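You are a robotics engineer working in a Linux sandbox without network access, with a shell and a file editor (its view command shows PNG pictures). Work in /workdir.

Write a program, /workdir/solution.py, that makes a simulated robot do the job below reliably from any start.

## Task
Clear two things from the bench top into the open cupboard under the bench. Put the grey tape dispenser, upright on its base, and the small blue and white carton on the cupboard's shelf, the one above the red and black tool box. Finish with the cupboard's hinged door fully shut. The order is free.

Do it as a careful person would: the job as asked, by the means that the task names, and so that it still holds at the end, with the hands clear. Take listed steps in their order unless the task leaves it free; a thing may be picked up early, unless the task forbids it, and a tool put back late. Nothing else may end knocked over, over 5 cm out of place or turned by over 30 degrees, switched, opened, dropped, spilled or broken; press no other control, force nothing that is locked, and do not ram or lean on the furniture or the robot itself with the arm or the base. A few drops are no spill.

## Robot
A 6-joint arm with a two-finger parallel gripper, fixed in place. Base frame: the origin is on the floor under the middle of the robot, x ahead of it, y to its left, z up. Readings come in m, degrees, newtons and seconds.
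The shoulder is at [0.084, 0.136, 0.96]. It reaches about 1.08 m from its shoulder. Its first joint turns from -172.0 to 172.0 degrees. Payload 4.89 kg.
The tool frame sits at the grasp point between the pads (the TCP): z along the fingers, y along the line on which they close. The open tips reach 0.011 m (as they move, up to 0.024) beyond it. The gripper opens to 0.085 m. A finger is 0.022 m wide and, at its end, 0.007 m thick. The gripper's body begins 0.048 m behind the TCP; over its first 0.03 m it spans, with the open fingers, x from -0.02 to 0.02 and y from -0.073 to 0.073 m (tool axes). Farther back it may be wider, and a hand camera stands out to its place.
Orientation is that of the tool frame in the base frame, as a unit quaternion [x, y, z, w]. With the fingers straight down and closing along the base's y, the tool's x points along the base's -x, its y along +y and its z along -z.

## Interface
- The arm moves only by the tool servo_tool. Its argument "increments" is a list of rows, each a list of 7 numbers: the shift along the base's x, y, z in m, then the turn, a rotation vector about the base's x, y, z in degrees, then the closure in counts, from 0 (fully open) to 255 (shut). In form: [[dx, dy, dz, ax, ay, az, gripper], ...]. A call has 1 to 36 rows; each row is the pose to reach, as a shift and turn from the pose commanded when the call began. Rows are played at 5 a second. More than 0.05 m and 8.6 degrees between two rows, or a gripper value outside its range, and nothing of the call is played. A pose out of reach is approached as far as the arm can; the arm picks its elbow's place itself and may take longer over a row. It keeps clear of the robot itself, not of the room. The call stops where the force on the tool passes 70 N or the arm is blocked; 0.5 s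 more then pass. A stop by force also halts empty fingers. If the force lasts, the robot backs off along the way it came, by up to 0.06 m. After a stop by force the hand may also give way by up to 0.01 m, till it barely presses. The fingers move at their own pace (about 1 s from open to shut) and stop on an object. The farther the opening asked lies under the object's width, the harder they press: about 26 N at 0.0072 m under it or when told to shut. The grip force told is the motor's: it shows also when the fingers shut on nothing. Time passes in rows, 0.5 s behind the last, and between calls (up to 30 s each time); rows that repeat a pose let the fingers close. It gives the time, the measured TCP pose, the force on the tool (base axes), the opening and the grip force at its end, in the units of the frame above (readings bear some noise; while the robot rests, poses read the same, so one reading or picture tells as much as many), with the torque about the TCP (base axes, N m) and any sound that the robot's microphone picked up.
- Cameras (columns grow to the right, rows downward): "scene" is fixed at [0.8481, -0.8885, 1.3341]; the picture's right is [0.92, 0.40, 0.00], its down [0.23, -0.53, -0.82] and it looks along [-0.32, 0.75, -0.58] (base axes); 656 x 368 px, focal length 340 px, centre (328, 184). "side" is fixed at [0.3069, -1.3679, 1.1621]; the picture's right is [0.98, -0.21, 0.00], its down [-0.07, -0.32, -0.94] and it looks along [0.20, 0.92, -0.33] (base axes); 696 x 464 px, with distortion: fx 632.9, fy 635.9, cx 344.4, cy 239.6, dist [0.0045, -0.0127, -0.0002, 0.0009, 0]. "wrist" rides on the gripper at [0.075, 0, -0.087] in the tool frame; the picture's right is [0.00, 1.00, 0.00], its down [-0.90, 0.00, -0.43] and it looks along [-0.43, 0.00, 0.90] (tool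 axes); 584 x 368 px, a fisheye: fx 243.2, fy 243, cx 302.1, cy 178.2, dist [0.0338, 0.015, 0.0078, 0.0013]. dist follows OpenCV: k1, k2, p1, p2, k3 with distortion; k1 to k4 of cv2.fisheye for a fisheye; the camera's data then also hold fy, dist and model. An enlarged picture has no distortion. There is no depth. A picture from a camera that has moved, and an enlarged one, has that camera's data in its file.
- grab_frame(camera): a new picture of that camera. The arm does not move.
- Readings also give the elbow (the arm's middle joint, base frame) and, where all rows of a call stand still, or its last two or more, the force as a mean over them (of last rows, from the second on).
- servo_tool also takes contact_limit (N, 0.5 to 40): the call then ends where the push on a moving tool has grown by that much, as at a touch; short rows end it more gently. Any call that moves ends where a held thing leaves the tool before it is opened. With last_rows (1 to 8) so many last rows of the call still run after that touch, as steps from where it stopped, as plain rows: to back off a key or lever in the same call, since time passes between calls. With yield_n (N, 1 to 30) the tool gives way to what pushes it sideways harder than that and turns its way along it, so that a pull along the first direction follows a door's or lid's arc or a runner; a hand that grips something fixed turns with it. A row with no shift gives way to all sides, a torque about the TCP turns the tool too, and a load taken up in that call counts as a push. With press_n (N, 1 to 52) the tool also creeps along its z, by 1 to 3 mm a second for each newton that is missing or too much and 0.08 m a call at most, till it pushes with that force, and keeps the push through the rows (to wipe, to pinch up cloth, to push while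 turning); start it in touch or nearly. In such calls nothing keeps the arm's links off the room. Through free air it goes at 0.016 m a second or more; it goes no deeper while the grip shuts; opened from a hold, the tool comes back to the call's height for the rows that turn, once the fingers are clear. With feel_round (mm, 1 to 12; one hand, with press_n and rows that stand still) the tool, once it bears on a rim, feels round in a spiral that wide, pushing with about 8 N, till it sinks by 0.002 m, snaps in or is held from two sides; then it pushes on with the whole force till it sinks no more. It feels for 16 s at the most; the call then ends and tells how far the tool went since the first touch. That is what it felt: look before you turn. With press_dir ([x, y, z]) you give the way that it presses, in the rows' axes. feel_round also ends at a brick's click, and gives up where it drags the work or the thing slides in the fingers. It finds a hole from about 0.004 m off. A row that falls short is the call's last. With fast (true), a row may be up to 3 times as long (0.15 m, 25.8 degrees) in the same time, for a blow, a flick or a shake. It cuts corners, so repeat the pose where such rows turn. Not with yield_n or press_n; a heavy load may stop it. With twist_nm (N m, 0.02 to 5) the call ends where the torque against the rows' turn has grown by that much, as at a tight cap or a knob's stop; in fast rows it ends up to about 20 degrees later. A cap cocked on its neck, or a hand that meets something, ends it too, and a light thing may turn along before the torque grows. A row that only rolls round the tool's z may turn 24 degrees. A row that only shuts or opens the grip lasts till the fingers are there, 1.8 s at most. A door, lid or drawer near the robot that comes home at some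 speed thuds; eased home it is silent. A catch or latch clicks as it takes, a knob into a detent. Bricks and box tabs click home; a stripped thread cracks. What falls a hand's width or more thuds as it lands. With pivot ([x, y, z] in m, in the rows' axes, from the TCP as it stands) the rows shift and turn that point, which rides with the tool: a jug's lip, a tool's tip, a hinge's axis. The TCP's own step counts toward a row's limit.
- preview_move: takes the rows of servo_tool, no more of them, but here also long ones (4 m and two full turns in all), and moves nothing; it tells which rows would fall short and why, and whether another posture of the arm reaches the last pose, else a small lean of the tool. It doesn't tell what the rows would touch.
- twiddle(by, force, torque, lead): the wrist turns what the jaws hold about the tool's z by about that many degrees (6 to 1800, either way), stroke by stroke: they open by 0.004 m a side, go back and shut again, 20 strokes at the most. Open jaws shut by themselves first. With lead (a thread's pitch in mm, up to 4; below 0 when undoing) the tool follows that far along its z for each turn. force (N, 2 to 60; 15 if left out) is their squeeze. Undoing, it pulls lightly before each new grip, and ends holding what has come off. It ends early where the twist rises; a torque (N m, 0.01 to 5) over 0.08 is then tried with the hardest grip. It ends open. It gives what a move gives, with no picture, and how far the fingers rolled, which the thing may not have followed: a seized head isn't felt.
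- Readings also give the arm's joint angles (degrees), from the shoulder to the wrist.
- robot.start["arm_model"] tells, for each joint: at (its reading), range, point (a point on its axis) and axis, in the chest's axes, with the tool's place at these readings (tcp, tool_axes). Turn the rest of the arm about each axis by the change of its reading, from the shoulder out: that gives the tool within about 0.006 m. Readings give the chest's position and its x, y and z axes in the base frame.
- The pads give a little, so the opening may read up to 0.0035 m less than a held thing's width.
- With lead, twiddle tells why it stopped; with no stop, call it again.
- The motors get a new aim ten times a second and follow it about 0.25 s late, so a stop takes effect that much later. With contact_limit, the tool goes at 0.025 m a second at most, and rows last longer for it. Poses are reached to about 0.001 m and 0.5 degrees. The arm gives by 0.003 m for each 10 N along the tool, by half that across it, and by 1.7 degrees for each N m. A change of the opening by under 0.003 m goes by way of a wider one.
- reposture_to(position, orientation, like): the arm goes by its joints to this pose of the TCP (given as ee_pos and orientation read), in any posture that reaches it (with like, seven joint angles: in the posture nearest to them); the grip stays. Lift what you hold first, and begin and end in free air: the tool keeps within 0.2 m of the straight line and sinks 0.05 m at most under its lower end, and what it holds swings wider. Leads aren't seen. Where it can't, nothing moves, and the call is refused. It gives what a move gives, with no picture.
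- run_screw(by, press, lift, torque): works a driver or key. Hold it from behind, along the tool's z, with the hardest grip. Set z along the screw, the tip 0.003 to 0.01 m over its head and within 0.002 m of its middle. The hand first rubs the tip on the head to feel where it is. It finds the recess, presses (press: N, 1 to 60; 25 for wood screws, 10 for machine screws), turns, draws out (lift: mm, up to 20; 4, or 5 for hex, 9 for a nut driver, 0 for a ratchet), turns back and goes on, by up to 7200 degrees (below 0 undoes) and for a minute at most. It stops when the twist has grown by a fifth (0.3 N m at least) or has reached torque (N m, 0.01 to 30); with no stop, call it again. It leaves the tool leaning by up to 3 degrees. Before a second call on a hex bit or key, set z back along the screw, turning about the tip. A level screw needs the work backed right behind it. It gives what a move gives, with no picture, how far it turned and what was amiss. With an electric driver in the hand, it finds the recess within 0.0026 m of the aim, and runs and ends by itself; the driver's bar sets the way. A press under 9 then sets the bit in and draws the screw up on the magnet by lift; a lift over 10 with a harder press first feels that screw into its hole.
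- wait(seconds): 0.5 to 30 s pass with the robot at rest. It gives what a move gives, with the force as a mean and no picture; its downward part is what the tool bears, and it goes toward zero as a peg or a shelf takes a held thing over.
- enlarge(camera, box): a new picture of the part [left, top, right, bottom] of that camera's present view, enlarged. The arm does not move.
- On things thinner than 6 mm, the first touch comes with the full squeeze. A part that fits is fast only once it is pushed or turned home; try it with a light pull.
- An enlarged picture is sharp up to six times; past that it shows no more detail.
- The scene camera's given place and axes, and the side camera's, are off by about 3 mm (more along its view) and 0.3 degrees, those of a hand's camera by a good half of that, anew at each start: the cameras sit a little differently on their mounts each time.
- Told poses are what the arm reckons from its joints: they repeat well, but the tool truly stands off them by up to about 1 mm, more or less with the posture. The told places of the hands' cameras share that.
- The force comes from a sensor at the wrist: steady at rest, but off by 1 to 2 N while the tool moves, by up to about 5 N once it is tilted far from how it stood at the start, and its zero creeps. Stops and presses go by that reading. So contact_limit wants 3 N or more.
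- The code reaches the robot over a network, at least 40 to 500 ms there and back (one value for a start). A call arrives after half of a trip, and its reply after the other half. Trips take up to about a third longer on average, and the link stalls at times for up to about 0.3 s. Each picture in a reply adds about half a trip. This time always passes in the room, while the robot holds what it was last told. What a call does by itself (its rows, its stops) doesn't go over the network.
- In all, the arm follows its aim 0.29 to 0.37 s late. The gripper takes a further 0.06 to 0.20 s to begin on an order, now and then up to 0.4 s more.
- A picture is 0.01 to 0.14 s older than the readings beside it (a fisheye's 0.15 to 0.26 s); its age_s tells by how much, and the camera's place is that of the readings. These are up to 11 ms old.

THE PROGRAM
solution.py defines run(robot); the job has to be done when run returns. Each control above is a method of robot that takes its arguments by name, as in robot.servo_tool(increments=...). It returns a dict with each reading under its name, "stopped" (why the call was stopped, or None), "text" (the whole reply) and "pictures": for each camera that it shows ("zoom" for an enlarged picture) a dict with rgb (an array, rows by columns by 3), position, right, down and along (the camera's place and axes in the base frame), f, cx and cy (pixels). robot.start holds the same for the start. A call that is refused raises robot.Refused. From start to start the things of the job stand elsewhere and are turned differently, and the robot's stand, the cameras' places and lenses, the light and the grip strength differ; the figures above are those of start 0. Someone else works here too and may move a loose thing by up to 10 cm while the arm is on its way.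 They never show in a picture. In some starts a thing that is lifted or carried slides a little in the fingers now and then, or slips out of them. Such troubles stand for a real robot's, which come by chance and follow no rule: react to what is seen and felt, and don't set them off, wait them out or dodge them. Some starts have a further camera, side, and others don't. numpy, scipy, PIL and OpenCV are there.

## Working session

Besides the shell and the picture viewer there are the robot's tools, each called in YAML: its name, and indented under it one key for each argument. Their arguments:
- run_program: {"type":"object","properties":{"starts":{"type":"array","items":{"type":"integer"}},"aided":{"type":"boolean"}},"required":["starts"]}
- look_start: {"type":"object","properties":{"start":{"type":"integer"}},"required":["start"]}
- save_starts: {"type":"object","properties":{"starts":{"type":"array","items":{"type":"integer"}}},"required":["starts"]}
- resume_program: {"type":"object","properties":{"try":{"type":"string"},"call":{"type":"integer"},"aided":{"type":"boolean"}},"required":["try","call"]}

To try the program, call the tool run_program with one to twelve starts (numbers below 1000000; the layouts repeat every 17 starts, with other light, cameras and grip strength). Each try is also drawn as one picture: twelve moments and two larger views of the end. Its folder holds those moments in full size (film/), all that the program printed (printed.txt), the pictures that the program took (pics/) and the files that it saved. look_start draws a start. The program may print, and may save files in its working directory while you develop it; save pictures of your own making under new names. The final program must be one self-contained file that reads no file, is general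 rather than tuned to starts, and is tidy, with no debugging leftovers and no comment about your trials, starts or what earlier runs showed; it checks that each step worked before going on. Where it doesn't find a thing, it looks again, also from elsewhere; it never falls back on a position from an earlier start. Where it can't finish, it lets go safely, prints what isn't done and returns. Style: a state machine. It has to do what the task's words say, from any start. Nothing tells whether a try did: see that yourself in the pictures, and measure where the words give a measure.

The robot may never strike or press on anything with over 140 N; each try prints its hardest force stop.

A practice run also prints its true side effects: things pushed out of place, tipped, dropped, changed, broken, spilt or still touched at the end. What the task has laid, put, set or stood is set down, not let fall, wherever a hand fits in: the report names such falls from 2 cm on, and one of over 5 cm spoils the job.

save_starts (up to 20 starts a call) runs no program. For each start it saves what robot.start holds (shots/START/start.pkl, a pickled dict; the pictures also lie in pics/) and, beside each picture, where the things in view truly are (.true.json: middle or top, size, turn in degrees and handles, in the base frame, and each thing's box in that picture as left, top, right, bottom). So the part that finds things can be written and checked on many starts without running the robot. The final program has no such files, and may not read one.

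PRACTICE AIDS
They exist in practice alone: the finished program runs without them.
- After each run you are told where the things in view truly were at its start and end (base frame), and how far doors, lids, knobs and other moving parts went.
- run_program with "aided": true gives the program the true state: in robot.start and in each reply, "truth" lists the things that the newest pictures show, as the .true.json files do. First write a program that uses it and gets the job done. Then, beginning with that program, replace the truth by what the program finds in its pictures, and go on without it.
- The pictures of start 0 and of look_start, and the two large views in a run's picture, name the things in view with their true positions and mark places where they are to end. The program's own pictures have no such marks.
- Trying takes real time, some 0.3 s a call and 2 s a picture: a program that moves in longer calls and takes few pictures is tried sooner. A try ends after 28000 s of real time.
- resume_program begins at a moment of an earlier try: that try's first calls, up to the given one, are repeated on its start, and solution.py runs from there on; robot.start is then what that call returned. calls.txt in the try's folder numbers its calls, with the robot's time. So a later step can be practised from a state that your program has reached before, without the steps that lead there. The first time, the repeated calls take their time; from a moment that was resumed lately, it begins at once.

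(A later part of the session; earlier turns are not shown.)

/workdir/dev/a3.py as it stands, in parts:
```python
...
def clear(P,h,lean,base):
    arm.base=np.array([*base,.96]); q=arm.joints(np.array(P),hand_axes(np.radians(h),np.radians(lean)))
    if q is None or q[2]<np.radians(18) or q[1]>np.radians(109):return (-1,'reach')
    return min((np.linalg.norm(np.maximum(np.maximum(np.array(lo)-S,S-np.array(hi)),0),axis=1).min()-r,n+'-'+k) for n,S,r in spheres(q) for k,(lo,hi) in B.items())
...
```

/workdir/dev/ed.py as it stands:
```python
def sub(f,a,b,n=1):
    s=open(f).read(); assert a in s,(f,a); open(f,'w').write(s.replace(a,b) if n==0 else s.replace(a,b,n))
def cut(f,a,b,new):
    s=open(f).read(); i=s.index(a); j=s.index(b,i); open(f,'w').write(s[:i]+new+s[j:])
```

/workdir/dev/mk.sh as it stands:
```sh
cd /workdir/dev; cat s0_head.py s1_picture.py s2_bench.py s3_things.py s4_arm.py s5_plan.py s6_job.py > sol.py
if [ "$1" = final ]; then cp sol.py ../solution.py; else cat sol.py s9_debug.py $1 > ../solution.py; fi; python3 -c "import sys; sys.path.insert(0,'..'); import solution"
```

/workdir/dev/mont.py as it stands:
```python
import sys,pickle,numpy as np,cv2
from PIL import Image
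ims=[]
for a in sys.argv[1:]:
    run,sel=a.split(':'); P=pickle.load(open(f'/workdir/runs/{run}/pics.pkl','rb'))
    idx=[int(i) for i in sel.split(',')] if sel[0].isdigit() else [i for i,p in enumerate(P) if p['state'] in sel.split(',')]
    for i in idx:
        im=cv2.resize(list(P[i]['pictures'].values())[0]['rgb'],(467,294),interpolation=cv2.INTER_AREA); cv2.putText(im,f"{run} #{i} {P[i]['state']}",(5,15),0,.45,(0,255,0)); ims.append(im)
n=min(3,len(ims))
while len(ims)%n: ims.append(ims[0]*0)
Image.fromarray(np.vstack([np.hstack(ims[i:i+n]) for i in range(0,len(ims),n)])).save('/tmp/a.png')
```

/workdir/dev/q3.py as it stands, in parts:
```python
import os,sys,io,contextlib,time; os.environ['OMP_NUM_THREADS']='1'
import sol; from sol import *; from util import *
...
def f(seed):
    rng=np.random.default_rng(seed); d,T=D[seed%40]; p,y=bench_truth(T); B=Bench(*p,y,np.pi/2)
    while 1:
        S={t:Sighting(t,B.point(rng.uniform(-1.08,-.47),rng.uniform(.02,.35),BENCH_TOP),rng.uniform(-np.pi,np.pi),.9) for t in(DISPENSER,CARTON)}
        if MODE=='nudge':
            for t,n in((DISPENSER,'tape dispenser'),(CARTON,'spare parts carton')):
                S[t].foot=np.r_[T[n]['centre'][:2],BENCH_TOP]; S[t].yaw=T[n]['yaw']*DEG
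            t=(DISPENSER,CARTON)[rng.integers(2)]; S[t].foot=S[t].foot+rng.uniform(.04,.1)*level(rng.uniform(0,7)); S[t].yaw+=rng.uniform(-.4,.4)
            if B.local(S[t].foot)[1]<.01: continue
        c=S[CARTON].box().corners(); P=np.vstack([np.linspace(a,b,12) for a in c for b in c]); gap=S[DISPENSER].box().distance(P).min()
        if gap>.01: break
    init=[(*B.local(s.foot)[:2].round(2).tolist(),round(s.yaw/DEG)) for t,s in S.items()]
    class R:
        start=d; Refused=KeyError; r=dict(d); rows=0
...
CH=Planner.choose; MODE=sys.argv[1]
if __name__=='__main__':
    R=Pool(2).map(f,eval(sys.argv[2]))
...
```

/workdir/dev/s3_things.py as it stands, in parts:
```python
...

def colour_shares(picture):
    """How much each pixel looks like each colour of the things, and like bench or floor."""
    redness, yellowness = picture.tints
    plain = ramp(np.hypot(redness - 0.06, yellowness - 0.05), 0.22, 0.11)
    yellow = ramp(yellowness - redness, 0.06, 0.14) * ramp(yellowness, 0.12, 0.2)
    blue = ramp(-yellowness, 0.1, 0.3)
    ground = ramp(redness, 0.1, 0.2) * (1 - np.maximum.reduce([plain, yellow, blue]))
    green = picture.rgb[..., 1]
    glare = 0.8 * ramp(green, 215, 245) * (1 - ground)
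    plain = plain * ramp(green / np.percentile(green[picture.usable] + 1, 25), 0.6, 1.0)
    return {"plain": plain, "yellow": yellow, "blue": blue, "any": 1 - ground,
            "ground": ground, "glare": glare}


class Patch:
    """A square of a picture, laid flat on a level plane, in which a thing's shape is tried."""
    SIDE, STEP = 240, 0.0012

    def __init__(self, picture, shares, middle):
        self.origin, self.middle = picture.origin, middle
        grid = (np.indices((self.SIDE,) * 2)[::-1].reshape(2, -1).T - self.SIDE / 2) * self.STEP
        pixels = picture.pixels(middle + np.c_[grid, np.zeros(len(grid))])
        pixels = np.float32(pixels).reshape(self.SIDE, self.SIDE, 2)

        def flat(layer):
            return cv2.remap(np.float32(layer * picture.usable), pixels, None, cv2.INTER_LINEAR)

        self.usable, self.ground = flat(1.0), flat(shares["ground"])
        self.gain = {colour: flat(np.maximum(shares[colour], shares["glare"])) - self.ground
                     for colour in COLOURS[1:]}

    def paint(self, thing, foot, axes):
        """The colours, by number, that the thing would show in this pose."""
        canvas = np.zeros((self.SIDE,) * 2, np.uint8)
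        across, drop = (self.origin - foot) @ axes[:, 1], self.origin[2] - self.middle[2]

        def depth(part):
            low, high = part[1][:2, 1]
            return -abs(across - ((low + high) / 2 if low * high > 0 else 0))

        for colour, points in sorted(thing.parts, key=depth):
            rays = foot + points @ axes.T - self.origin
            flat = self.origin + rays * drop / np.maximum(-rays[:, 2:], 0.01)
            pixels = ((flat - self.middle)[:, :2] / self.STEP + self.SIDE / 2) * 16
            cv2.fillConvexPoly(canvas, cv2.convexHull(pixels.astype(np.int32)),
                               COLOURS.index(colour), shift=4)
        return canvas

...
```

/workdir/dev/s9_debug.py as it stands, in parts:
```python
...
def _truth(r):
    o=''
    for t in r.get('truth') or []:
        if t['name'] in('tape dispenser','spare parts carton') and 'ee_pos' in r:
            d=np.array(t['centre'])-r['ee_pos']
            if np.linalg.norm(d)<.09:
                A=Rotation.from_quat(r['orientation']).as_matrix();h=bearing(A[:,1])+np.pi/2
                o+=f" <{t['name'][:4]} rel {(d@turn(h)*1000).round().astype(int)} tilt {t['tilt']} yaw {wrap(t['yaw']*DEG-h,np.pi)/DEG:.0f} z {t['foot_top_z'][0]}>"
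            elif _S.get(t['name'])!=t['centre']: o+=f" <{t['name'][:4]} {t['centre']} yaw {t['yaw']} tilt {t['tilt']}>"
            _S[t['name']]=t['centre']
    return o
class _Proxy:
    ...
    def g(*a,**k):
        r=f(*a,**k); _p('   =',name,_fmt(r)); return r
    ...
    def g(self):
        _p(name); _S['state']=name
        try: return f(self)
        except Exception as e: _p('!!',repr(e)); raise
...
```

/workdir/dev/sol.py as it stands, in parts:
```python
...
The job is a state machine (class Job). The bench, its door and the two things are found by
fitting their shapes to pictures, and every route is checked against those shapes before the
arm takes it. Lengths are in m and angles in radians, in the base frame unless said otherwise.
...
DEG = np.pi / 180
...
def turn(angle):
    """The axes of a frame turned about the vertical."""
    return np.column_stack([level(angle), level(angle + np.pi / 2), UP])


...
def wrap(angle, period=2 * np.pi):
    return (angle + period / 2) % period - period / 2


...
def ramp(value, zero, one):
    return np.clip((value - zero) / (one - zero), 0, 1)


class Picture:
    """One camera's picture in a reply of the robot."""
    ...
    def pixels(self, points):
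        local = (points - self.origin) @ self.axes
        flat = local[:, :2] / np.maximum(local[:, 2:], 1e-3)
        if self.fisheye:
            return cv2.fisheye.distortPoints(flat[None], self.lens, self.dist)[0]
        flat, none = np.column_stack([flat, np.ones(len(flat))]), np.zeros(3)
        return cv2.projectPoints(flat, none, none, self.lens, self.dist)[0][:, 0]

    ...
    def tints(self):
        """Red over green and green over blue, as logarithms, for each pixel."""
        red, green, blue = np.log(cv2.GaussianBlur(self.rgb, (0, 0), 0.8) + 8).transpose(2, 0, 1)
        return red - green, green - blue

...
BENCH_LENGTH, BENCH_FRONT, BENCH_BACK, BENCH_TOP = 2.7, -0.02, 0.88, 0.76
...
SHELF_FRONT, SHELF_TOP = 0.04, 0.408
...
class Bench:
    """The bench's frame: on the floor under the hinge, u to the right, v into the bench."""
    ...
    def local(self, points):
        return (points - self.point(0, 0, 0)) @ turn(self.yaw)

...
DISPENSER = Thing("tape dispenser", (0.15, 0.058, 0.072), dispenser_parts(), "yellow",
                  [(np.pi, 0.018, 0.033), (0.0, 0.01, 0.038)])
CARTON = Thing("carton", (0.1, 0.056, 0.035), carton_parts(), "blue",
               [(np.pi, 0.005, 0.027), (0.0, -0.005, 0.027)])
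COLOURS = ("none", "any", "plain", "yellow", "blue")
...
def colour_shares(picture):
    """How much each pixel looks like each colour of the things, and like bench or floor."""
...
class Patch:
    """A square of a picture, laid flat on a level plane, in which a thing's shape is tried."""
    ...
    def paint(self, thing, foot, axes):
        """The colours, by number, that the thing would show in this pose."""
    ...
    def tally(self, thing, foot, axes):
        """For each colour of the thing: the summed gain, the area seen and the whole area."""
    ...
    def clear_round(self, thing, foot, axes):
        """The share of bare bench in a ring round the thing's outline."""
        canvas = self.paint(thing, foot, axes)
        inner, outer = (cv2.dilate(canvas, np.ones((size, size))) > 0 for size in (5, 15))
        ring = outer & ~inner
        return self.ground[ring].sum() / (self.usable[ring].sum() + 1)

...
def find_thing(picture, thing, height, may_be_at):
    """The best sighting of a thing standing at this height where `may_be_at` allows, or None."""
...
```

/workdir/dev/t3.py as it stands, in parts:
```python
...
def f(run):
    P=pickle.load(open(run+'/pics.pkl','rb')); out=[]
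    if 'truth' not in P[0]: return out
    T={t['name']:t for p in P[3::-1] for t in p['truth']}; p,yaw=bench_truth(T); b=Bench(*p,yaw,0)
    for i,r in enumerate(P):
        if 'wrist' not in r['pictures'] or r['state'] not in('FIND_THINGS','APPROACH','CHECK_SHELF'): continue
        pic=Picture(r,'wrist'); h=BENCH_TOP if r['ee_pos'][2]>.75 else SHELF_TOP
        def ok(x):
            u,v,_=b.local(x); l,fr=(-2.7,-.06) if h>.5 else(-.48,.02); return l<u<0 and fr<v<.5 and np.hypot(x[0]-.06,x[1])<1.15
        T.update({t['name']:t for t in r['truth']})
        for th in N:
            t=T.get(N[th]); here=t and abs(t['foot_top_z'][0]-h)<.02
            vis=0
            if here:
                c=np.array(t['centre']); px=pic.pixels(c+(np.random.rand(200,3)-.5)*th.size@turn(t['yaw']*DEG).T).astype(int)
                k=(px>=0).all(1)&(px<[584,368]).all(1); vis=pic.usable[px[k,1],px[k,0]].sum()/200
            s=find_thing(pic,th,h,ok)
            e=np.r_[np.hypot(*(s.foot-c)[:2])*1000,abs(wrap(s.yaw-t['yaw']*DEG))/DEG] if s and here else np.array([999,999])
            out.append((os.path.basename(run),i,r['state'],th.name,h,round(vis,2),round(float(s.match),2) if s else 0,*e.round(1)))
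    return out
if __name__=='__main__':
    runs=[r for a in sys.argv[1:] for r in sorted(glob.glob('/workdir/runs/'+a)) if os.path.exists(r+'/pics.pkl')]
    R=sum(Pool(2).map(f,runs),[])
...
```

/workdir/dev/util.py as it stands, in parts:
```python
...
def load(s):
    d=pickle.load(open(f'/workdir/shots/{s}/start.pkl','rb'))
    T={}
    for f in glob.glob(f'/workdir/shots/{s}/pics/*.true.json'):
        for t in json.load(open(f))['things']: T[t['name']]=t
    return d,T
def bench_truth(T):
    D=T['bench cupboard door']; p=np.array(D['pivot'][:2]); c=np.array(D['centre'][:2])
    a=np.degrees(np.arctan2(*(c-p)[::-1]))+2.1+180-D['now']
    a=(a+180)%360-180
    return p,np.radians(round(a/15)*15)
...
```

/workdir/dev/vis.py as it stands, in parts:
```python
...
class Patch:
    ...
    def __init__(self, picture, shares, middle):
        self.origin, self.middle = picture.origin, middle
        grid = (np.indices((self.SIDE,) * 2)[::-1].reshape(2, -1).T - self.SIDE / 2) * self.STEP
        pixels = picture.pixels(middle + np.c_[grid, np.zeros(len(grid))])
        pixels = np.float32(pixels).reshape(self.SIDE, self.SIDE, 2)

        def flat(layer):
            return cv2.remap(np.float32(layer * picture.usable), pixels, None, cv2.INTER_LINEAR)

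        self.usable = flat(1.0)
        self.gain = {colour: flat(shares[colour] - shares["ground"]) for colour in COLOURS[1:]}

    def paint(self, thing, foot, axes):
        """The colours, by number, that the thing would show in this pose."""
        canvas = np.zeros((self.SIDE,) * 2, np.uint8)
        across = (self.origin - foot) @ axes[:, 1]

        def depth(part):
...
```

```bash
cd /workdir/runs && echo == 51; sed -n '/^CHECK_SHELF/,$p' 013_start51/log.txt | grep -E "^[A-Z]|tape|stopped" | cut -c1-200 | head -24; for s in 45 49 50; do echo "== $s"; grep -B9 -A8 '!!' 013_start$s/log.txt | grep -E "^[A-Z!]|=|<|stopped" | cut -c1-200; done; cd ../dev; python3 t3.py '010*' '013*'; grep -h "_bench" ../runs/01[03]*/log.txt | awk '{print $2,$NF}' | sort | awk '{a[$1]=a[$1]" "$2}END{for(k in a)print k,a[k]}'
```

```text
== 51
CHECK_SHELF
  34 t92.1 r5  [0.806 0.057 0.533] F[1.6, 0.1, 2.1] w0.0853 g0.1    <tape [1.009, 0.038, 0.444] yaw 50.0 tilt 0>
   = find_thing tape dispenser [1.012 0.033 0.408] yaw 50.2 match 0.86
FIND_THINGS
APPROACH
GRASP
LIFT
CARRY
SET_DOWN
  58 t162.2 r22 12 [0.829 0.192 0.436] F[0.5, 0.4, 3.4] w0.0547 g35.0 stopped in row 19: the force on the tool changed by as much    <spar rel [  5   0 -10] tilt 0 yaw -1 z 0.408>
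CHECK_SHELF
   = find_thing tape dispenser [1.012 0.033 0.408] yaw 50.3 match 0.83
FIND_THINGS
SHUT_DOOR
  76 t227.6 r22 15 [0.697 0.074 0.68 ] F[0.6, -1.2, 2.4] w0.0 g28.0 stopped in row 18: the force on the tool changed by as much  click 
CHECK_DOOR
FINISH
== 45
   = find_thing carton [0.405 0.64  0.76 ] yaw -144.3 match 0.96
GRASP
  52 t180.0 r20 8 [0.395 0.631 0.797] F[1.3, 0.5, -0.4] w0.0853 g0.0 stopped in row 20: the force on the tool changed by as much    <spar rel [ 69 -45 -20] tilt 0 yaw -2 z 0.76>
!! Setback('the fingers met something on their way')
RECOVER
  54 t184.6 r8  [0.393 0.631 0.796] F[0.9, 0.9, -0.5] w0.0853 g0.2    <spar rel [ 70 -46 -19] tilt 0 yaw -2 z 0.76>
FIND_THINGS
== 49
   = find_thing tape dispenser [0.193 0.647 0.76 ] yaw 101.2 match 0.70
   = find_thing carton [0.017 0.718 0.76 ] yaw 32.9 match 0.85
APPROACH
   = find_thing tape dispenser [0.195 0.65  0.76 ] yaw 100.9 match 0.49
   = find_thing carton [0.021 0.719 0.76 ] yaw 33.8 match 0.75
!! Setback('the tape dispenser is not where it was')
RECOVER
FIND_THINGS
   = find_thing tape dispenser [0.193 0.648 0.76 ] yaw 101.1 match 0.69
   = find_thing carton [0.018 0.719 0.76 ] yaw 33.1 match 0.87
== 50
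   = find_thing carton [0.32  0.542 0.76 ] yaw -47.9 match 0.51
   = find_thing carton [0.321 0.54  0.76 ] yaw -47.4 match 0.77
APPROACH
   = find_thing carton [0.319 0.542 0.76 ] yaw -47.9 match 0.43
!! Setback('the carton is not where it was')
RECOVER
FIND_THINGS
   = find_thing carton [0.321 0.542 0.76 ] yaw -47.0 match 0.66
APPROACH
tape dispenser 0.76 48 match [0.49 0.71 0.9 ] mm [1.9 3.9 4.5] deg [0.3 1.2 1.5]
   low  013_start49 5 APPROACH tape dispenser 0.76 1.0 0.49 1.7 1.1
   low  013_start49 6 FIND_THINGS tape dispenser 0.76 0.87 0.69 4.0 0.9
   low  013_start49 4 FIND_THINGS tape dispenser 0.76 0.86 0.7 4.5 0.8
   false 013_start42 9 APPROACH tape dispenser 0.76 0 0.75 999 999
   false 013_start49 12 APPROACH tape dispenser 0.76 0 0.57 999 999
   false 013_start42 8 FIND_THINGS tape dispenser 0.76 0 0.56 999 999
tape dispenser 0.408 45 match [0.31 0.45 0.83] mm [2.4 4.7 5.9] deg [0.3 1.1 1.6]
   low  013_start49 9 CHECK_SHELF tape dispenser 0.408 0.99 0.31 3.7 1.2
   low  013_start49 14 CHECK_SHELF tape dispenser 0.408 0.99 0.33 2.2 0.1
   low  010_start16 7 CHECK_SHELF tape dispenser 0.408 1.0 0.44 1.5 1.6
carton 0.76 98 match [0.43 0.62 0.85] mm [  2.    4.5 133.7] deg [  0.4   1.5 175.4]
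   low  013_start50 11 APPROACH carton 0.76 1.0 0.43 0.4 0.1
   low  010_start13 6 APPROACH carton 0.76 1.0 0.47 133.7 172.1
   low  013_start50 4 FIND_THINGS carton 0.76 1.0 0.48 1.3 0.3
   false 010_start13 9 APPROACH carton 0.76 1.0 0.73 1.5 175.4
   false 010_start13 6 APPROACH carton 0.76 1.0 0.47 133.7 172.1
   false 010_start7 5 APPROACH carton 0.76 0.18 -0.02 22.7 81.9
carton 0.408 23 match [0.74 0.77 0.85] mm [1.9 3.7 4.3] deg [0.4 1.1 1.4]
   low  013_start49 15 CHECK_SHELF carton 0.408 1.0 0.74 0.8 0.0
   low  013_start50 16 CHECK_SHELF carton 0.408 1.0 0.77 1.5 0.0
   low  010_start16 16 CHECK_SHELF carton 0.408 1.0 0.8 0.2 0.0
   false 010_start1 10 CHECK_SHELF carton 0.408 0 0 999 999
   false 010_start13 11 CHECK_SHELF carton 0.408 0 0 999 999
   false 010_start15 11 CHECK_SHELF carton 0.408 0 0 999 999
locate_bench  0.92 0.93 0.94 0.94 0.95 0.95 0.95 0.96 0.96 0.96 0.96 0.96 0.97 0.97 0.98 0.98 0.98 0.99 0.99 0.99
refine_bench  0.63 0.64 0.65 0.66 0.68 0.69 0.69 0.70 0.71 0.71 0.72 0.72 0.72 0.72 0.73 0.74 0.74 0.77 0.77 0.81
```

```bash
cd /workdir/dev && sed -n '/^SET_DOWN/,/^FIND/p' ../runs/013_start51/log.txt | head -12 | cut -c1-180; python3 mont.py 013_start49:5,9,12 013_start42:9,8 013_start50:11,4 010_start16:7 010_start13:6
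```

```text
SET_DOWN
  27 t72.8 r20 10 [0.91  0.06  0.481] F[1.2, -0.1, -3.7] w0.0581 g37.2    <tape rel [-10   0  -2] tilt 0 yaw -0 z 0.443>
  28 t75.8 r11 10 [0.945 0.096 0.476] F[1.4, 0.1, -4.5] w0.0581 g36.9    <tape rel [-10   0  -2] tilt 1 yaw 0 z 0.437>
  29 t80.5 r22 12 [0.945 0.096 0.446] F[2.6, 1.2, -0.2] w0.0581 g37.3 stopped in row 20: the force on the tool changed by as much    <tape rel [-11   0  -2] tilt 0 yaw 0 z 0.408>
  30 t82.9 r8  [0.945 0.096 0.446] F[1.3, 0.2, 2.2] w0.0853 g0.1    <tape rel [-11   0  -2] tilt 0 yaw 0 z 0.408>
  31 t84.7 r5  [0.945 0.096 0.476] F[1.4, 0.1, 1.4] w0.0853 g0.1    <tape rel [-11  -1 -32] tilt 0 yaw 0 z 0.408>
  32 t87.1 r8  [0.91  0.06  0.481] F[1.3, 0.2, 2.0] w0.0853 g0.0    <tape rel [ 40   0 -37] tilt 0 yaw 1 z 0.408>
  33 t90.3 r12  [ 0.846 -0.003  0.52 ] F[1.6, 0.5, 1.2] w0.0853 g0.0   
CHECK_SHELF
  34 t92.1 r5  [0.806 0.057 0.533] F[1.6, 0.1, 2.1] w0.0853 g0.1    <tape [1.009, 0.038, 0.444] yaw 50.0 tilt 0>
  36 pic#7 
   = find_thing tape dispenser [1.012 0.033 0.408] yaw 50.2 match 0.86
```

View /tmp/a.png

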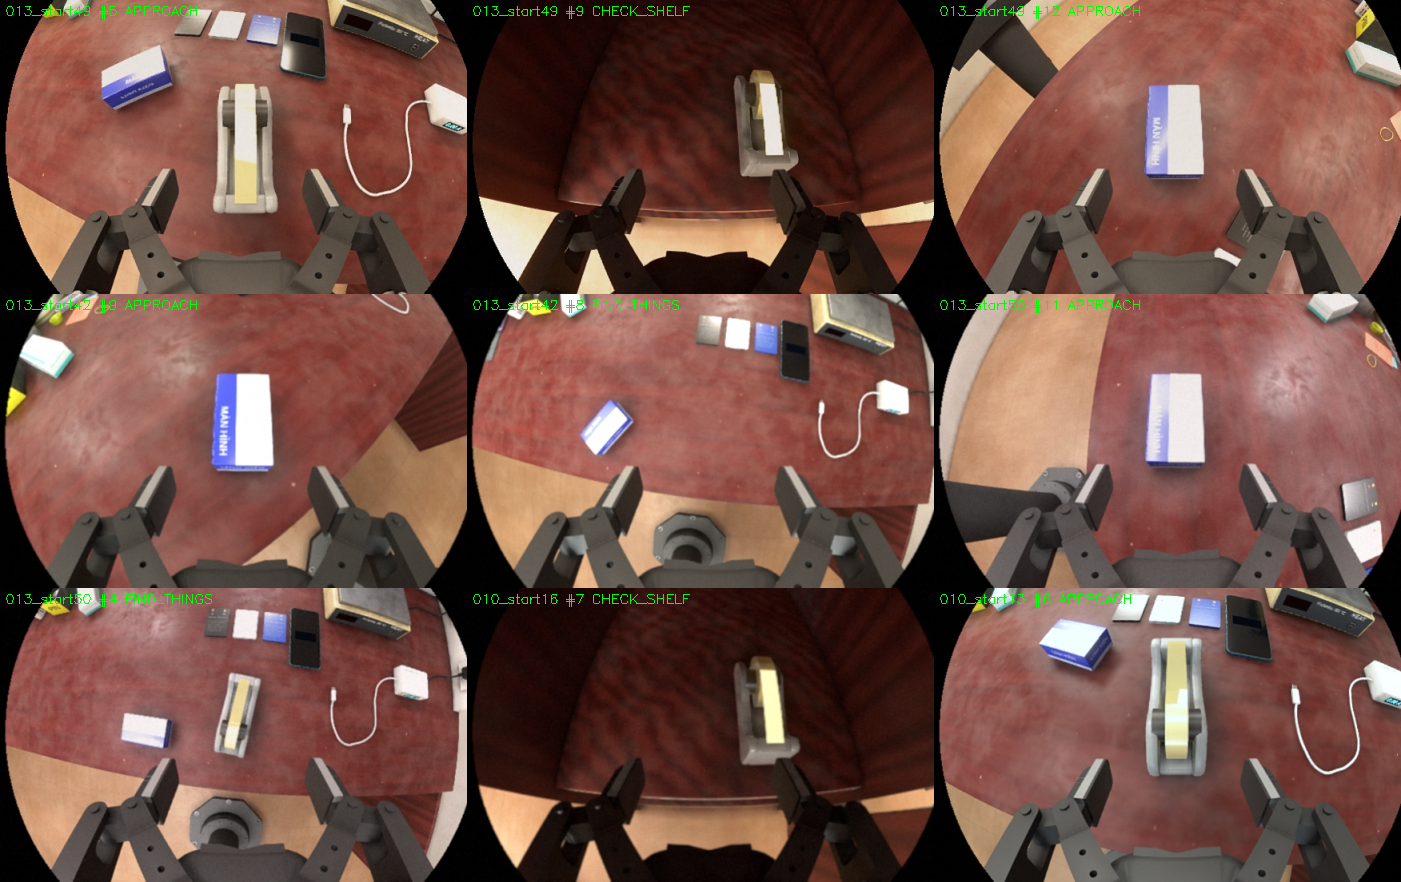

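```bash
cd /workdir/dev && cat > t4.py <<'E'
import sys,pickle,glob,os
os.environ['OMP_NUM_THREADS']='1'
import sol
from sol import *; from util import bench_truth
from multiprocessing import Pool
from PIL import Image
cv2.setNumThreads(1)
N={DISPENSER:'tape dispenser',CARTON:'spare parts carton'}
C=[]; FIT=Patch.fit; INIT=Patch.__init__
def init(s,pic,sh,m):
    INIT(s,pic,sh,m); g=(np.indices((120,)*2)[::-1].reshape(2,-1).T-60)*s.STEP*2
    s.rgb=cv2.remap(pic.rgb,np.float32(pic.pixels(m+np.c_[g,0*g[:,0]])).reshape(120,120,2),None,1).astype(np.uint8)
def fit(s,th,g):
    r=FIT(s,th,g); A=turn(r.yaw); t=s.tally(th,r.foot,A); cv=s.paint(th,r.foot,A)
    im=s.rgb.copy(); cv2.drawContours(im,cv2.findContours(np.uint8(cv[::2,::2]>0),0,1)[0],-1,(0,255,0))
    C.append((r,np.r_[t[:2,0]/(t[:2,1]+1),t[:,1].sum()/t[:,2].sum(),s.clear_round(th,r.foot,A),1-s.ground[cv>0].sum()/(1+s.usable[cv>0].sum())],np.vstack([im,np.uint8(s.ground[::2,::2,None]*[255,255,255])]))); return r
Patch.fit=fit; Patch.__init__=init
def f(run):
    P=pickle.load(open(run+'/pics.pkl','rb')); out=[]
    if 'truth' not in P[0]: return out
    T={t['name']:t for p in P[3::-1] for t in p['truth']}; p,yaw=bench_truth(T); b=Bench(*p,yaw,0)
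    for i,r in enumerate(P):
        T.update({t['name']:t for t in r['truth']})
        if 'wrist' not in r['pictures'] or r['state'] not in('FIND_THINGS','APPROACH','CHECK_SHELF'): continue
        pic=Picture(r,'wrist'); h=BENCH_TOP if r['ee_pos'][2]>.75 else SHELF_TOP
        def ok(x):
            u,v,_=b.local(x); l,fr=(-2.7,-.06) if h>.5 else(-.48,0); return l<u<0 and fr<v<.5 and np.hypot(x[0],x[1])<1.2
        for th in N:
            t=T.get(N[th]); here=t and abs(t['foot_top_z'][0]-h)<.02; vis=0
            if here:
                c=np.array(t['centre']); px=pic.pixels(c+(np.random.rand(200,3)-.5)*th.size@turn(t['yaw']*DEG).T).astype(int)
                k=(px>=0).all(1)&(px<[584,368]).all(1); vis=pic.usable[px[k,1],px[k,0]].sum()/200
            C.clear(); find_thing(pic,th,h,ok); best=None
            for s,ft,im in C:
                e=np.r_[np.hypot(*(s.foot-c)[:2])*1000,abs(wrap(s.yaw-t['yaw']*DEG,np.pi*(2 if th is DISPENSER else 1)))/DEG] if here else np.array([999,999])
                row=dict(id=f"{os.path.basename(run).replace('_start','/')}#{i}",th=th.name,h=h,vis=vis,m=float(s.match),e=e,ft=ft,im=im,true=e[0]<12 and e[1]<8,d=np.hypot(*(s.foot-pic.origin)[:2])/(pic.origin[2]-h))
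                if not row['true']: out.append(row)
                elif best is None or row['m']>best['m']: best=row
            if best: out.append(best)
            elif vis>.85: out.append(dict(id=f"{os.path.basename(run)}#{i}",th=th.name,h=h,vis=vis,m=-1,e=np.zeros(2),ft=np.zeros(5),im=np.zeros((240,120,3),np.uint8),true=True,d=0))
    return out
if __name__=='__main__':
    runs=[r for a in sys.argv[1:] for r in sorted(glob.glob('/workdir/runs/'+a)) if os.path.exists(r+'/pics.pkl')]
    R=sum(Pool(2).map(f,runs,1),[]); rows=[]; pickle.dump(R,open('/tmp/R.pkl','wb'))
    for n in('tape dispenser','carton'):
        A=[r for r in R if r['th']==n]; V=sorted([r for r in A if r['true'] and r['vis']>.85],key=lambda r:r['m']); F=sorted([r for r in A if not r['true'] and r['e'][0]>40],key=lambda r:-r['m'])
        W=sorted([r for r in A if not r['true'] and r['e'][0]<=40 and r['m']>max([v['m'] for v in A if v['true'] and v['id']==r['id']]+[-9])],key=lambda r:-r['m'])
        print(n,len(V),'match',np.percentile([r['m'] for r in V],[0,2,10,50]).round(2),'err',np.percentile([r['e'] for r in V],[50,95,100],axis=0).round(1).T.tolist(),'ft p2',np.percentile([r['ft'] for r in V],2,axis=0).round(2))
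        for L,k in((V,'low'),(F,'false'),(W,'askew')):
            for r in L[:2 if L is W else 5]: print('  ',k,r['id'],r['h'],f"{r['m']:.2f} mark,plain,seen,ring,fill",r['ft'].round(2),f"d {r['d']:.1f}",r['e'].round() if L is W else '')
        for L in (V,F):
            ims=[cv2.putText(r['im'].copy(),f"{r['id']} {r['m']:.2f}",(1,10),0,.35,(255,255,0)) for r in L[:11]]; rows.append(np.hstack(ims+[ims[0]*0]*(11-len(ims))))
    Image.fromarray(np.vstack(rows)).save('/tmp/a.png')
E
time python3 t4.py '008*' '009*' '010*' '012*' '013*'
```

```text
tape dispenser 151 match [0.31 0.49 0.73 0.85] err [[2.1, 4.2, 5.9], [0.3, 1.2, 2.8]] ft p2 [0.57 0.49 0.86 0.8  0.86]
   low 013/49#9 0.408 0.31 mark,plain,seen,ring,fill [0.48 0.31 0.96 0.97 0.85] d 0.6 
   low 013/49#14 0.408 0.33 mark,plain,seen,ring,fill [0.59 0.33 0.97 0.97 0.86] d 0.6 
   low 010/16#7 0.408 0.44 mark,plain,seen,ring,fill [0.8  0.44 0.97 1.   0.82] d 0.6 
   low 010/16#15 0.408 0.49 mark,plain,seen,ring,fill [0.8  0.49 0.97 1.   0.83] d 0.6 
   low 013/49#5 0.76 0.49 mark,plain,seen,ring,fill [0.49 0.78 1.   1.   0.95] d 0.3 
   false 013/42#9 0.76 0.75 mark,plain,seen,ring,fill [0.8  0.8  0.8  0.82 0.97] d 2.1 
   false 013/42#9 0.76 0.66 mark,plain,seen,ring,fill [0.8  0.82 0.76 0.75 0.97] d 2.2 
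   false 008/0#9 0.408 0.65 mark,plain,seen,ring,fill [0.83 0.87 0.84 0.47 1.  ] d 1.3 
   false 010/7#7 0.408 0.62 mark,plain,seen,ring,fill [0.8  0.83 0.51 0.88 0.99] d 1.1 
   false 009/2#4 0.76 0.61 mark,plain,seen,ring,fill [0.75 0.72 0.78 0.66 0.96] d 1.6 
carton 201 match [-1.    0.6   0.73  0.85] err [[2.0, 3.9, 7.3], [0.4, 1.4, 4.6]] ft p2 [0.6  0.68 0.95 0.79 0.95]
   low 010_start13#6 0.76 -1.00 mark,plain,seen,ring,fill [0. 0. 0. 0. 0.] d 0.0 
   low 013/50#11 0.76 0.43 mark,plain,seen,ring,fill [0.43 0.93 1.   1.   0.98] d 0.4 
   low 013/50#4 0.76 0.48 mark,plain,seen,ring,fill [0.48 0.92 1.   0.99 0.97] d 0.5 
   low 013/50#9 0.76 0.51 mark,plain,seen,ring,fill [0.51 0.93 1.   0.99 0.98] d 0.5 
   low 010/8#8 0.76 0.60 mark,plain,seen,ring,fill [0.6  0.88 1.   0.99 0.99] d 0.5 
   false 013/50#10 0.76 0.58 mark,plain,seen,ring,fill [0.58 0.77 1.   0.78 0.92] d 0.9 
   false 010/13#9 0.76 0.56 mark,plain,seen,ring,fill [0.64 0.7  0.99 0.53 0.94] d 1.3 
   false 010/13#6 0.76 0.47 mark,plain,seen,ring,fill [0.56 0.73 0.96 0.5  0.94] d 1.3 
   false 013/45#4 0.76 0.44 mark,plain,seen,ring,fill [0.67 0.44 1.   0.83 0.9 ] d 0.6 
   false 013/45#10 0.76 0.44 mark,plain,seen,ring,fill [0.67 0.44 1.   0.83 0.9 ] d 0.6 
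   askew 010/13#6 0.76 0.33 mark,plain,seen,ring,fill [0.76 0.65 1.   0.3  0.98] d 1.2 [15. 31.]
   askew 010/7#5 0.76 -0.02 mark,plain,seen,ring,fill [ 0.44 -0.55  0.23  0.92  0.79] d 0.6 [23. 82.]/workdir/dev/t4.py:16: RuntimeWarning: invalid value encountered in scalar divide
  C.append((r,np.r_[t[:2,0]/(t[:2,1]+1),t[:,1].sum()/t[:,2].sum(),s.clear_round(th,r.foot,A),1-s.ground[cv>0].sum()/(1+s.usable[cv>0].sum())],np.vstack([im,np.uint8(s.ground[::2,::2,None]*[255,255,255])]))); return r
/workdir/dev/t4.py:16: RuntimeWarning: invalid value encountered in scalar divide
  C.append((r,np.r_[t[:2,0]/(t[:2,1]+1),t[:,1].sum()/t[:,2].sum(),s.clear_round(th,r.foot,A),1-s.ground[cv>0].sum()/(1+s.usable[cv>0].sum())],np.vstack([im,np.uint8(s.ground[::2,::2,None]*[255,255,255])]))); return r

real	4m44.950s
user	8m48.891s
sys	0m1.247s
```

View /tmp/a.png

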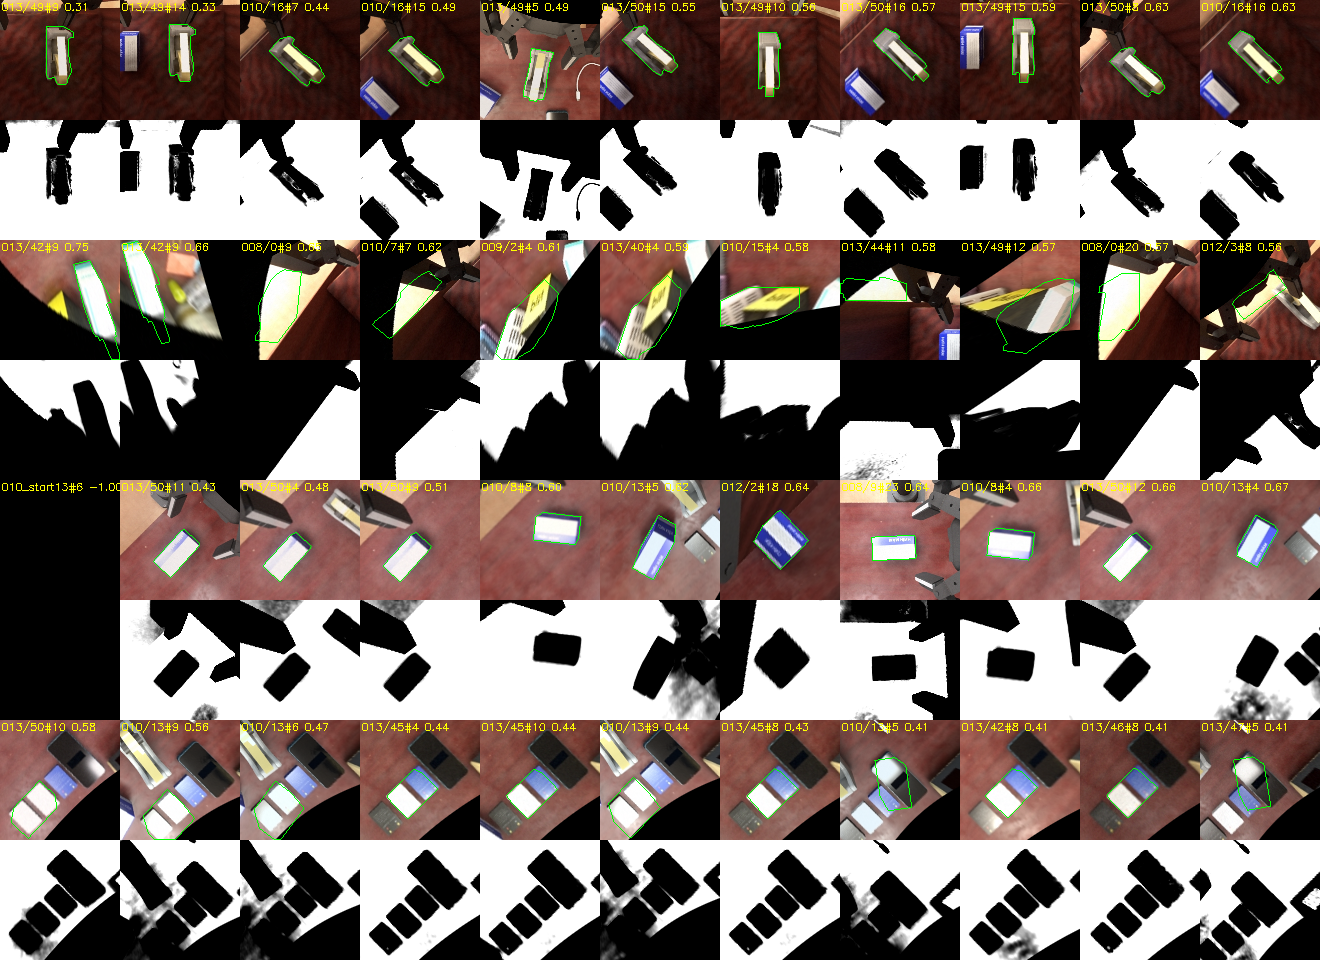

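```bash
cd /workdir/dev && cat > t5.py <<'E'
import sys,pickle,glob,os
from sol import *; from util import bench_truth
N={DISPENSER:'tape dispenser',CARTON:'spare parts carton'}
R=[]
for run in [r for a in ('008*','009*','010*','012*','013*') for r in sorted(glob.glob('/workdir/runs/'+a))]:
    P=pickle.load(open(run+'/pics.pkl','rb'))
    for i,r in enumerate(P):
        if 'wrist' not in r['pictures'] or r['state'] not in('FIND_THINGS','APPROACH','CHECK_SHELF'): continue
        pic=Picture(r,'wrist'); h=BENCH_TOP if r['ee_pos'][2]>.75 else SHELF_TOP; T={t['name']:t for t in r['truth']}
        for k,th in enumerate(N):
            t=T.get(N[th])
            if not t or abs(t['foot_top_z'][0]-h)>.02: continue
            c=np.array(t['centre']); 
            if np.hypot(*(c-pic.origin)[:2])/(pic.origin[2]-h)>1: continue
            pa=Patch(pic,colour_shares(pic),c); g=(np.indices((240,)*2)[::-1].reshape(2,-1).T-120)*pa.STEP
            px=np.float32(pic.pixels(c+np.c_[g,0*g[:,0]])).reshape(240,240,2); a,b=[cv2.remap(np.float32(x),px,None,1) for x in pic.tints]
            cv=pa.paint(th,np.r_[c[:2],h],turn(t['yaw']*DEG)); u=pa.usable>.9
            er=lambda m:(cv2.erode(np.uint8(m),np.ones((5,5)))>0)&u
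            pl,mk=er(cv==2),er(cv==COLOURS.index(th.mark)); ring=(cv2.dilate(cv,np.ones((25,25)))>0)&~(cv2.dilate(cv,np.ones((9,9)))>0)&u
            if pl.sum()<100 or mk.sum()<100: continue
            m=(b-a) if k==0 else -b
            R.append([k,h,np.median(pic.tints[0][pic.usable]),np.median(a[pl]),np.percentile(a[pl],85),np.median(b[pl]),np.median(m[pl]),np.median(m[mk]),np.percentile(a[ring],15),np.median(a[ring]),np.percentile(pic.tints[0][pic.usable],25)])
R=np.array(R); np.save('/tmp/tints.npy',R); np.set_printoptions(linewidth=200,suppress=True)
print('picmed plainR plainR85 plainY plainM markM ring15 ringmed pic25')
for k in(0,1):
    for h in(BENCH_TOP,SHELF_TOP):
        A=R[(R[:,0]==k)&(R[:,1]==h)]; print(k,h,len(A),np.corrcoef(A[:,2],A[:,3])[0,1].round(2)); print(np.percentile(A[:,2:],[0,10,50,90,100],axis=0).round(2))
E
python3 t5.py
```

```text
picmed plainR plainR85 plainY plainM markM ring15 ringmed pic25
0 0.76 81 0.43
[[ 0.25 -0.03 -0.02 -0.   -0.05  0.03  0.08  0.29  0.06]
 [ 0.31  0.    0.02  0.01 -0.01  0.21  0.13  0.36  0.14]
 [ 0.45  0.03  0.05  0.04  0.02  0.27  0.33  0.46  0.25]
 [ 0.49  0.07  0.09  0.08  0.04  0.31  0.47  0.54  0.3 ]
 [ 0.53  0.08  0.14  0.11  0.08  0.35  0.52  0.59  0.36]]
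0 0.408 82 0.62
[[ 0.64 -0.01  0.02  0.   -0.06  0.    0.29  0.56  0.19]
 [ 0.68  0.01  0.04  0.02 -0.02  0.04  0.51  0.59  0.52]
 [ 0.72  0.05  0.09  0.05  0.    0.19  0.56  0.63  0.59]
 [ 0.77  0.08  0.13  0.08  0.02  0.25  0.6   0.67  0.64]
 [ 0.81  0.13  0.18  0.14  0.07  0.29  0.62  0.72  0.67]]
1 0.76 154 -0.18
[[ 0.25 -0.06 -0.05 -0.03 -0.04  0.01  0.13  0.3   0.06]
 [ 0.38 -0.03 -0.03 -0.01 -0.02  0.27  0.28  0.38  0.21]
 [ 0.45  0.    0.   -0.    0.    0.66  0.37  0.43  0.26]
 [ 0.5   0.02  0.02  0.02  0.01  0.81  0.41  0.49  0.31]
 [ 0.53  0.05  0.05  0.04  0.03  0.97  0.5   0.58  0.4 ]]
1 0.408 31 0.69
[[ 0.65 -0.03 -0.01 -0.03 -0.08  0.8   0.53  0.71  0.47]
 [ 0.68 -0.01 -0.01 -0.01 -0.05  0.87  0.58  0.72  0.53]
 [ 0.72  0.02  0.03  0.01 -0.01  1.04  0.63  0.76  0.58]
 [ 0.75  0.07  0.09  0.05  0.01  1.11  0.65  0.82  0.6 ]
 [ 0.78  0.09  0.13  0.08  0.03  1.13  0.66  0.84  0.63]]
```

```bash
cd /workdir/dev && python3 - <<'E'
from ed import *
cut('s3_things.py','def colour_shares','class Patch','''def colour_shares(picture):
    """How much each pixel looks like each colour of the things, and like bench or floor."""
    redness, yellowness = picture.tints
    brightness = picture.rgb[..., 1] / (np.percentile(picture.rgb[picture.usable, 1], 25) + 1)
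    wood = max(np.median(redness[picture.usable]), 0.4)  # the redder, the more it tints the rest
    plain = ramp(np.hypot(redness - 0.05, yellowness - 0.04) / wood, 0.45, 0.22)
    yellow = ramp(yellowness - redness, 0.06, 0.14) * ramp(yellowness, 0.12, 0.2)
    blue = ramp(-yellowness, 0.06, 0.2)
    ground = ramp(redness / wood, 0.22, 0.45) * (1 - np.maximum.reduce([plain, yellow, blue]))
    return {"plain": plain * ramp(brightness, 0.6, 1.0), "yellow": yellow, "blue": blue,
            "any": 1 - ground, "ground": ground}


''')
cut('s3_things.py','        self.usable, self.ground =','    def paint','''        self.usable = flat(1.0)
        self.share = {colour: flat(layer) for colour, layer in shares.items()}
        self.ground = self.share["ground"]
        washed_out = 0.5 * self.share["plain"]  # under gloss any colour may look plain
        self.gain = {colour: np.maximum(self.share[colour], washed_out) - self.ground
                     for colour in COLOURS[1:]}

''')
sub('t4.py',"1-s.ground[cv>0].sum()/(1+s.usable[cv>0].sum())]","1-s.ground[cv>0].sum()/(1+s.usable[cv>0].sum()),s.share[th.mark][cv==COLOURS.index(th.mark)].sum()/(t[0,1]+1)]")
sub('t4.py',"t[:,2].sum(),","(1+t[:,2].sum()),"); sub('t4.py','ft=np.zeros(5)','ft=np.zeros(6)'); sub('t4.py','ring,fill"','ring,fill,real"')
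sub('t4.py',"else(-.48,0); return l<u<0 and fr<v<.5 and np.hypot(x[0],x[1])<1.2","else(-.48,.03); return l<u<0 and fr<v<.5 and np.hypot(*(x-pic.origin)[:2])<1.15*(pic.origin[2]-h)")
sub('t4.py',".sum()/200",".sum()/200*(np.hypot(*(c-pic.origin)[:2])<1.05*(pic.origin[2]-h))")
E
bash mk.sh; time python3 t4.py '008*' '009*' '010*' '012*' '013*'
```

```text
tape dispenser 151 match [0.52 0.55 0.65 0.83] err [[2.3, 4.2, 6.0], [0.3, 1.0, 2.0]] ft p2 [0.55 0.73 0.88 0.81 0.93 0.22]
   low 013/49#15 0.408 0.52 mark,plain,seen,ring,fill,real [0.52 0.74 1.   0.92 0.93 0.19] d 0.8 
   low 013/50#16 0.408 0.52 mark,plain,seen,ring,fill,real [0.52 0.88 1.   1.   0.96 0.16] d 0.8 
   low 013/50#8 0.408 0.55 mark,plain,seen,ring,fill,real [0.55 0.89 0.97 0.99 0.96 0.25] d 0.6 
   low 013/50#15 0.408 0.55 mark,plain,seen,ring,fill,real [0.55 0.86 0.98 0.99 0.95 0.26] d 0.6 
   low 008/9#22 0.408 0.56 mark,plain,seen,ring,fill,real [0.56 0.93 1.   1.   0.98 0.16] d 0.9 
   false 013/40#5 0.76 0.69 mark,plain,seen,ring,fill,real [0.72 0.69 1.   0.61 0.93 0.51] d 0.6 
   false 008/0#16 0.76 0.55 mark,plain,seen,ring,fill,real [0.56 0.55 1.   0.67 0.98 0.17] d 1.4 
   false 008/0#4 0.76 0.54 mark,plain,seen,ring,fill,real [0.56 0.54 0.99 0.69 0.98 0.17] d 1.4 
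   false 008/9#12 0.76 0.54 mark,plain,seen,ring,fill,real [0.54 0.64 0.87 0.63 0.93 0.12] d 1.3 
   false 008/9#17 0.76 0.53 mark,plain,seen,ring,fill,real [0.53 0.64 0.87 0.65 0.93 0.11] d 1.3 
carton 180 match [0.49 0.6  0.78 0.89] err [[1.9, 3.7, 4.6], [0.4, 1.2, 2.5]] ft p2 [0.63 0.73 1.   0.84 0.97 0.42]
   low 010/13#15 0.76 0.49 mark,plain,seen,ring,fill,real [0.98 0.49 1.   0.99 1.   0.99] d 0.4 
   low 010/13#4 0.76 0.50 mark,plain,seen,ring,fill,real [0.96 0.5  1.   0.99 1.   0.97] d 0.4 
   low 010/13#8 0.76 0.55 mark,plain,seen,ring,fill,real [0.96 0.55 1.   0.99 1.   0.97] d 0.4 
   low 013/50#12 0.76 0.59 mark,plain,seen,ring,fill,real [0.59 0.93 1.   0.99 0.98 0.34] d 0.5 
   low 013/50#4 0.76 0.60 mark,plain,seen,ring,fill,real [0.6  0.92 1.   0.99 0.98 0.37] d 0.5 
   false 008/9#13 0.76 0.53 mark,plain,seen,ring,fill,real [0.67 0.77 0.76 0.48 0.97 0.47] d 0.8 
   false 008/9#18 0.76 0.52 mark,plain,seen,ring,fill,real [0.67 0.77 0.76 0.46 0.97 0.48] d 0.8 
   false 008/9#18 0.76 0.51 mark,plain,seen,ring,fill,real [0.67 0.76 0.76 0.45 0.97 0.48] d 0.8 
   false 008/9#13 0.76 0.49 mark,plain,seen,ring,fill,real [0.67 0.75 0.76 0.44 0.97 0.47] d 0.8 
   false 009/4#5 0.76 0.47 mark,plain,seen,ring,fill,real [0.64 0.62 1.   0.46 0.95 0.49] d 0.7 
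real	3m16.638s
user	6m0.332s
sys	0m1.409s
```

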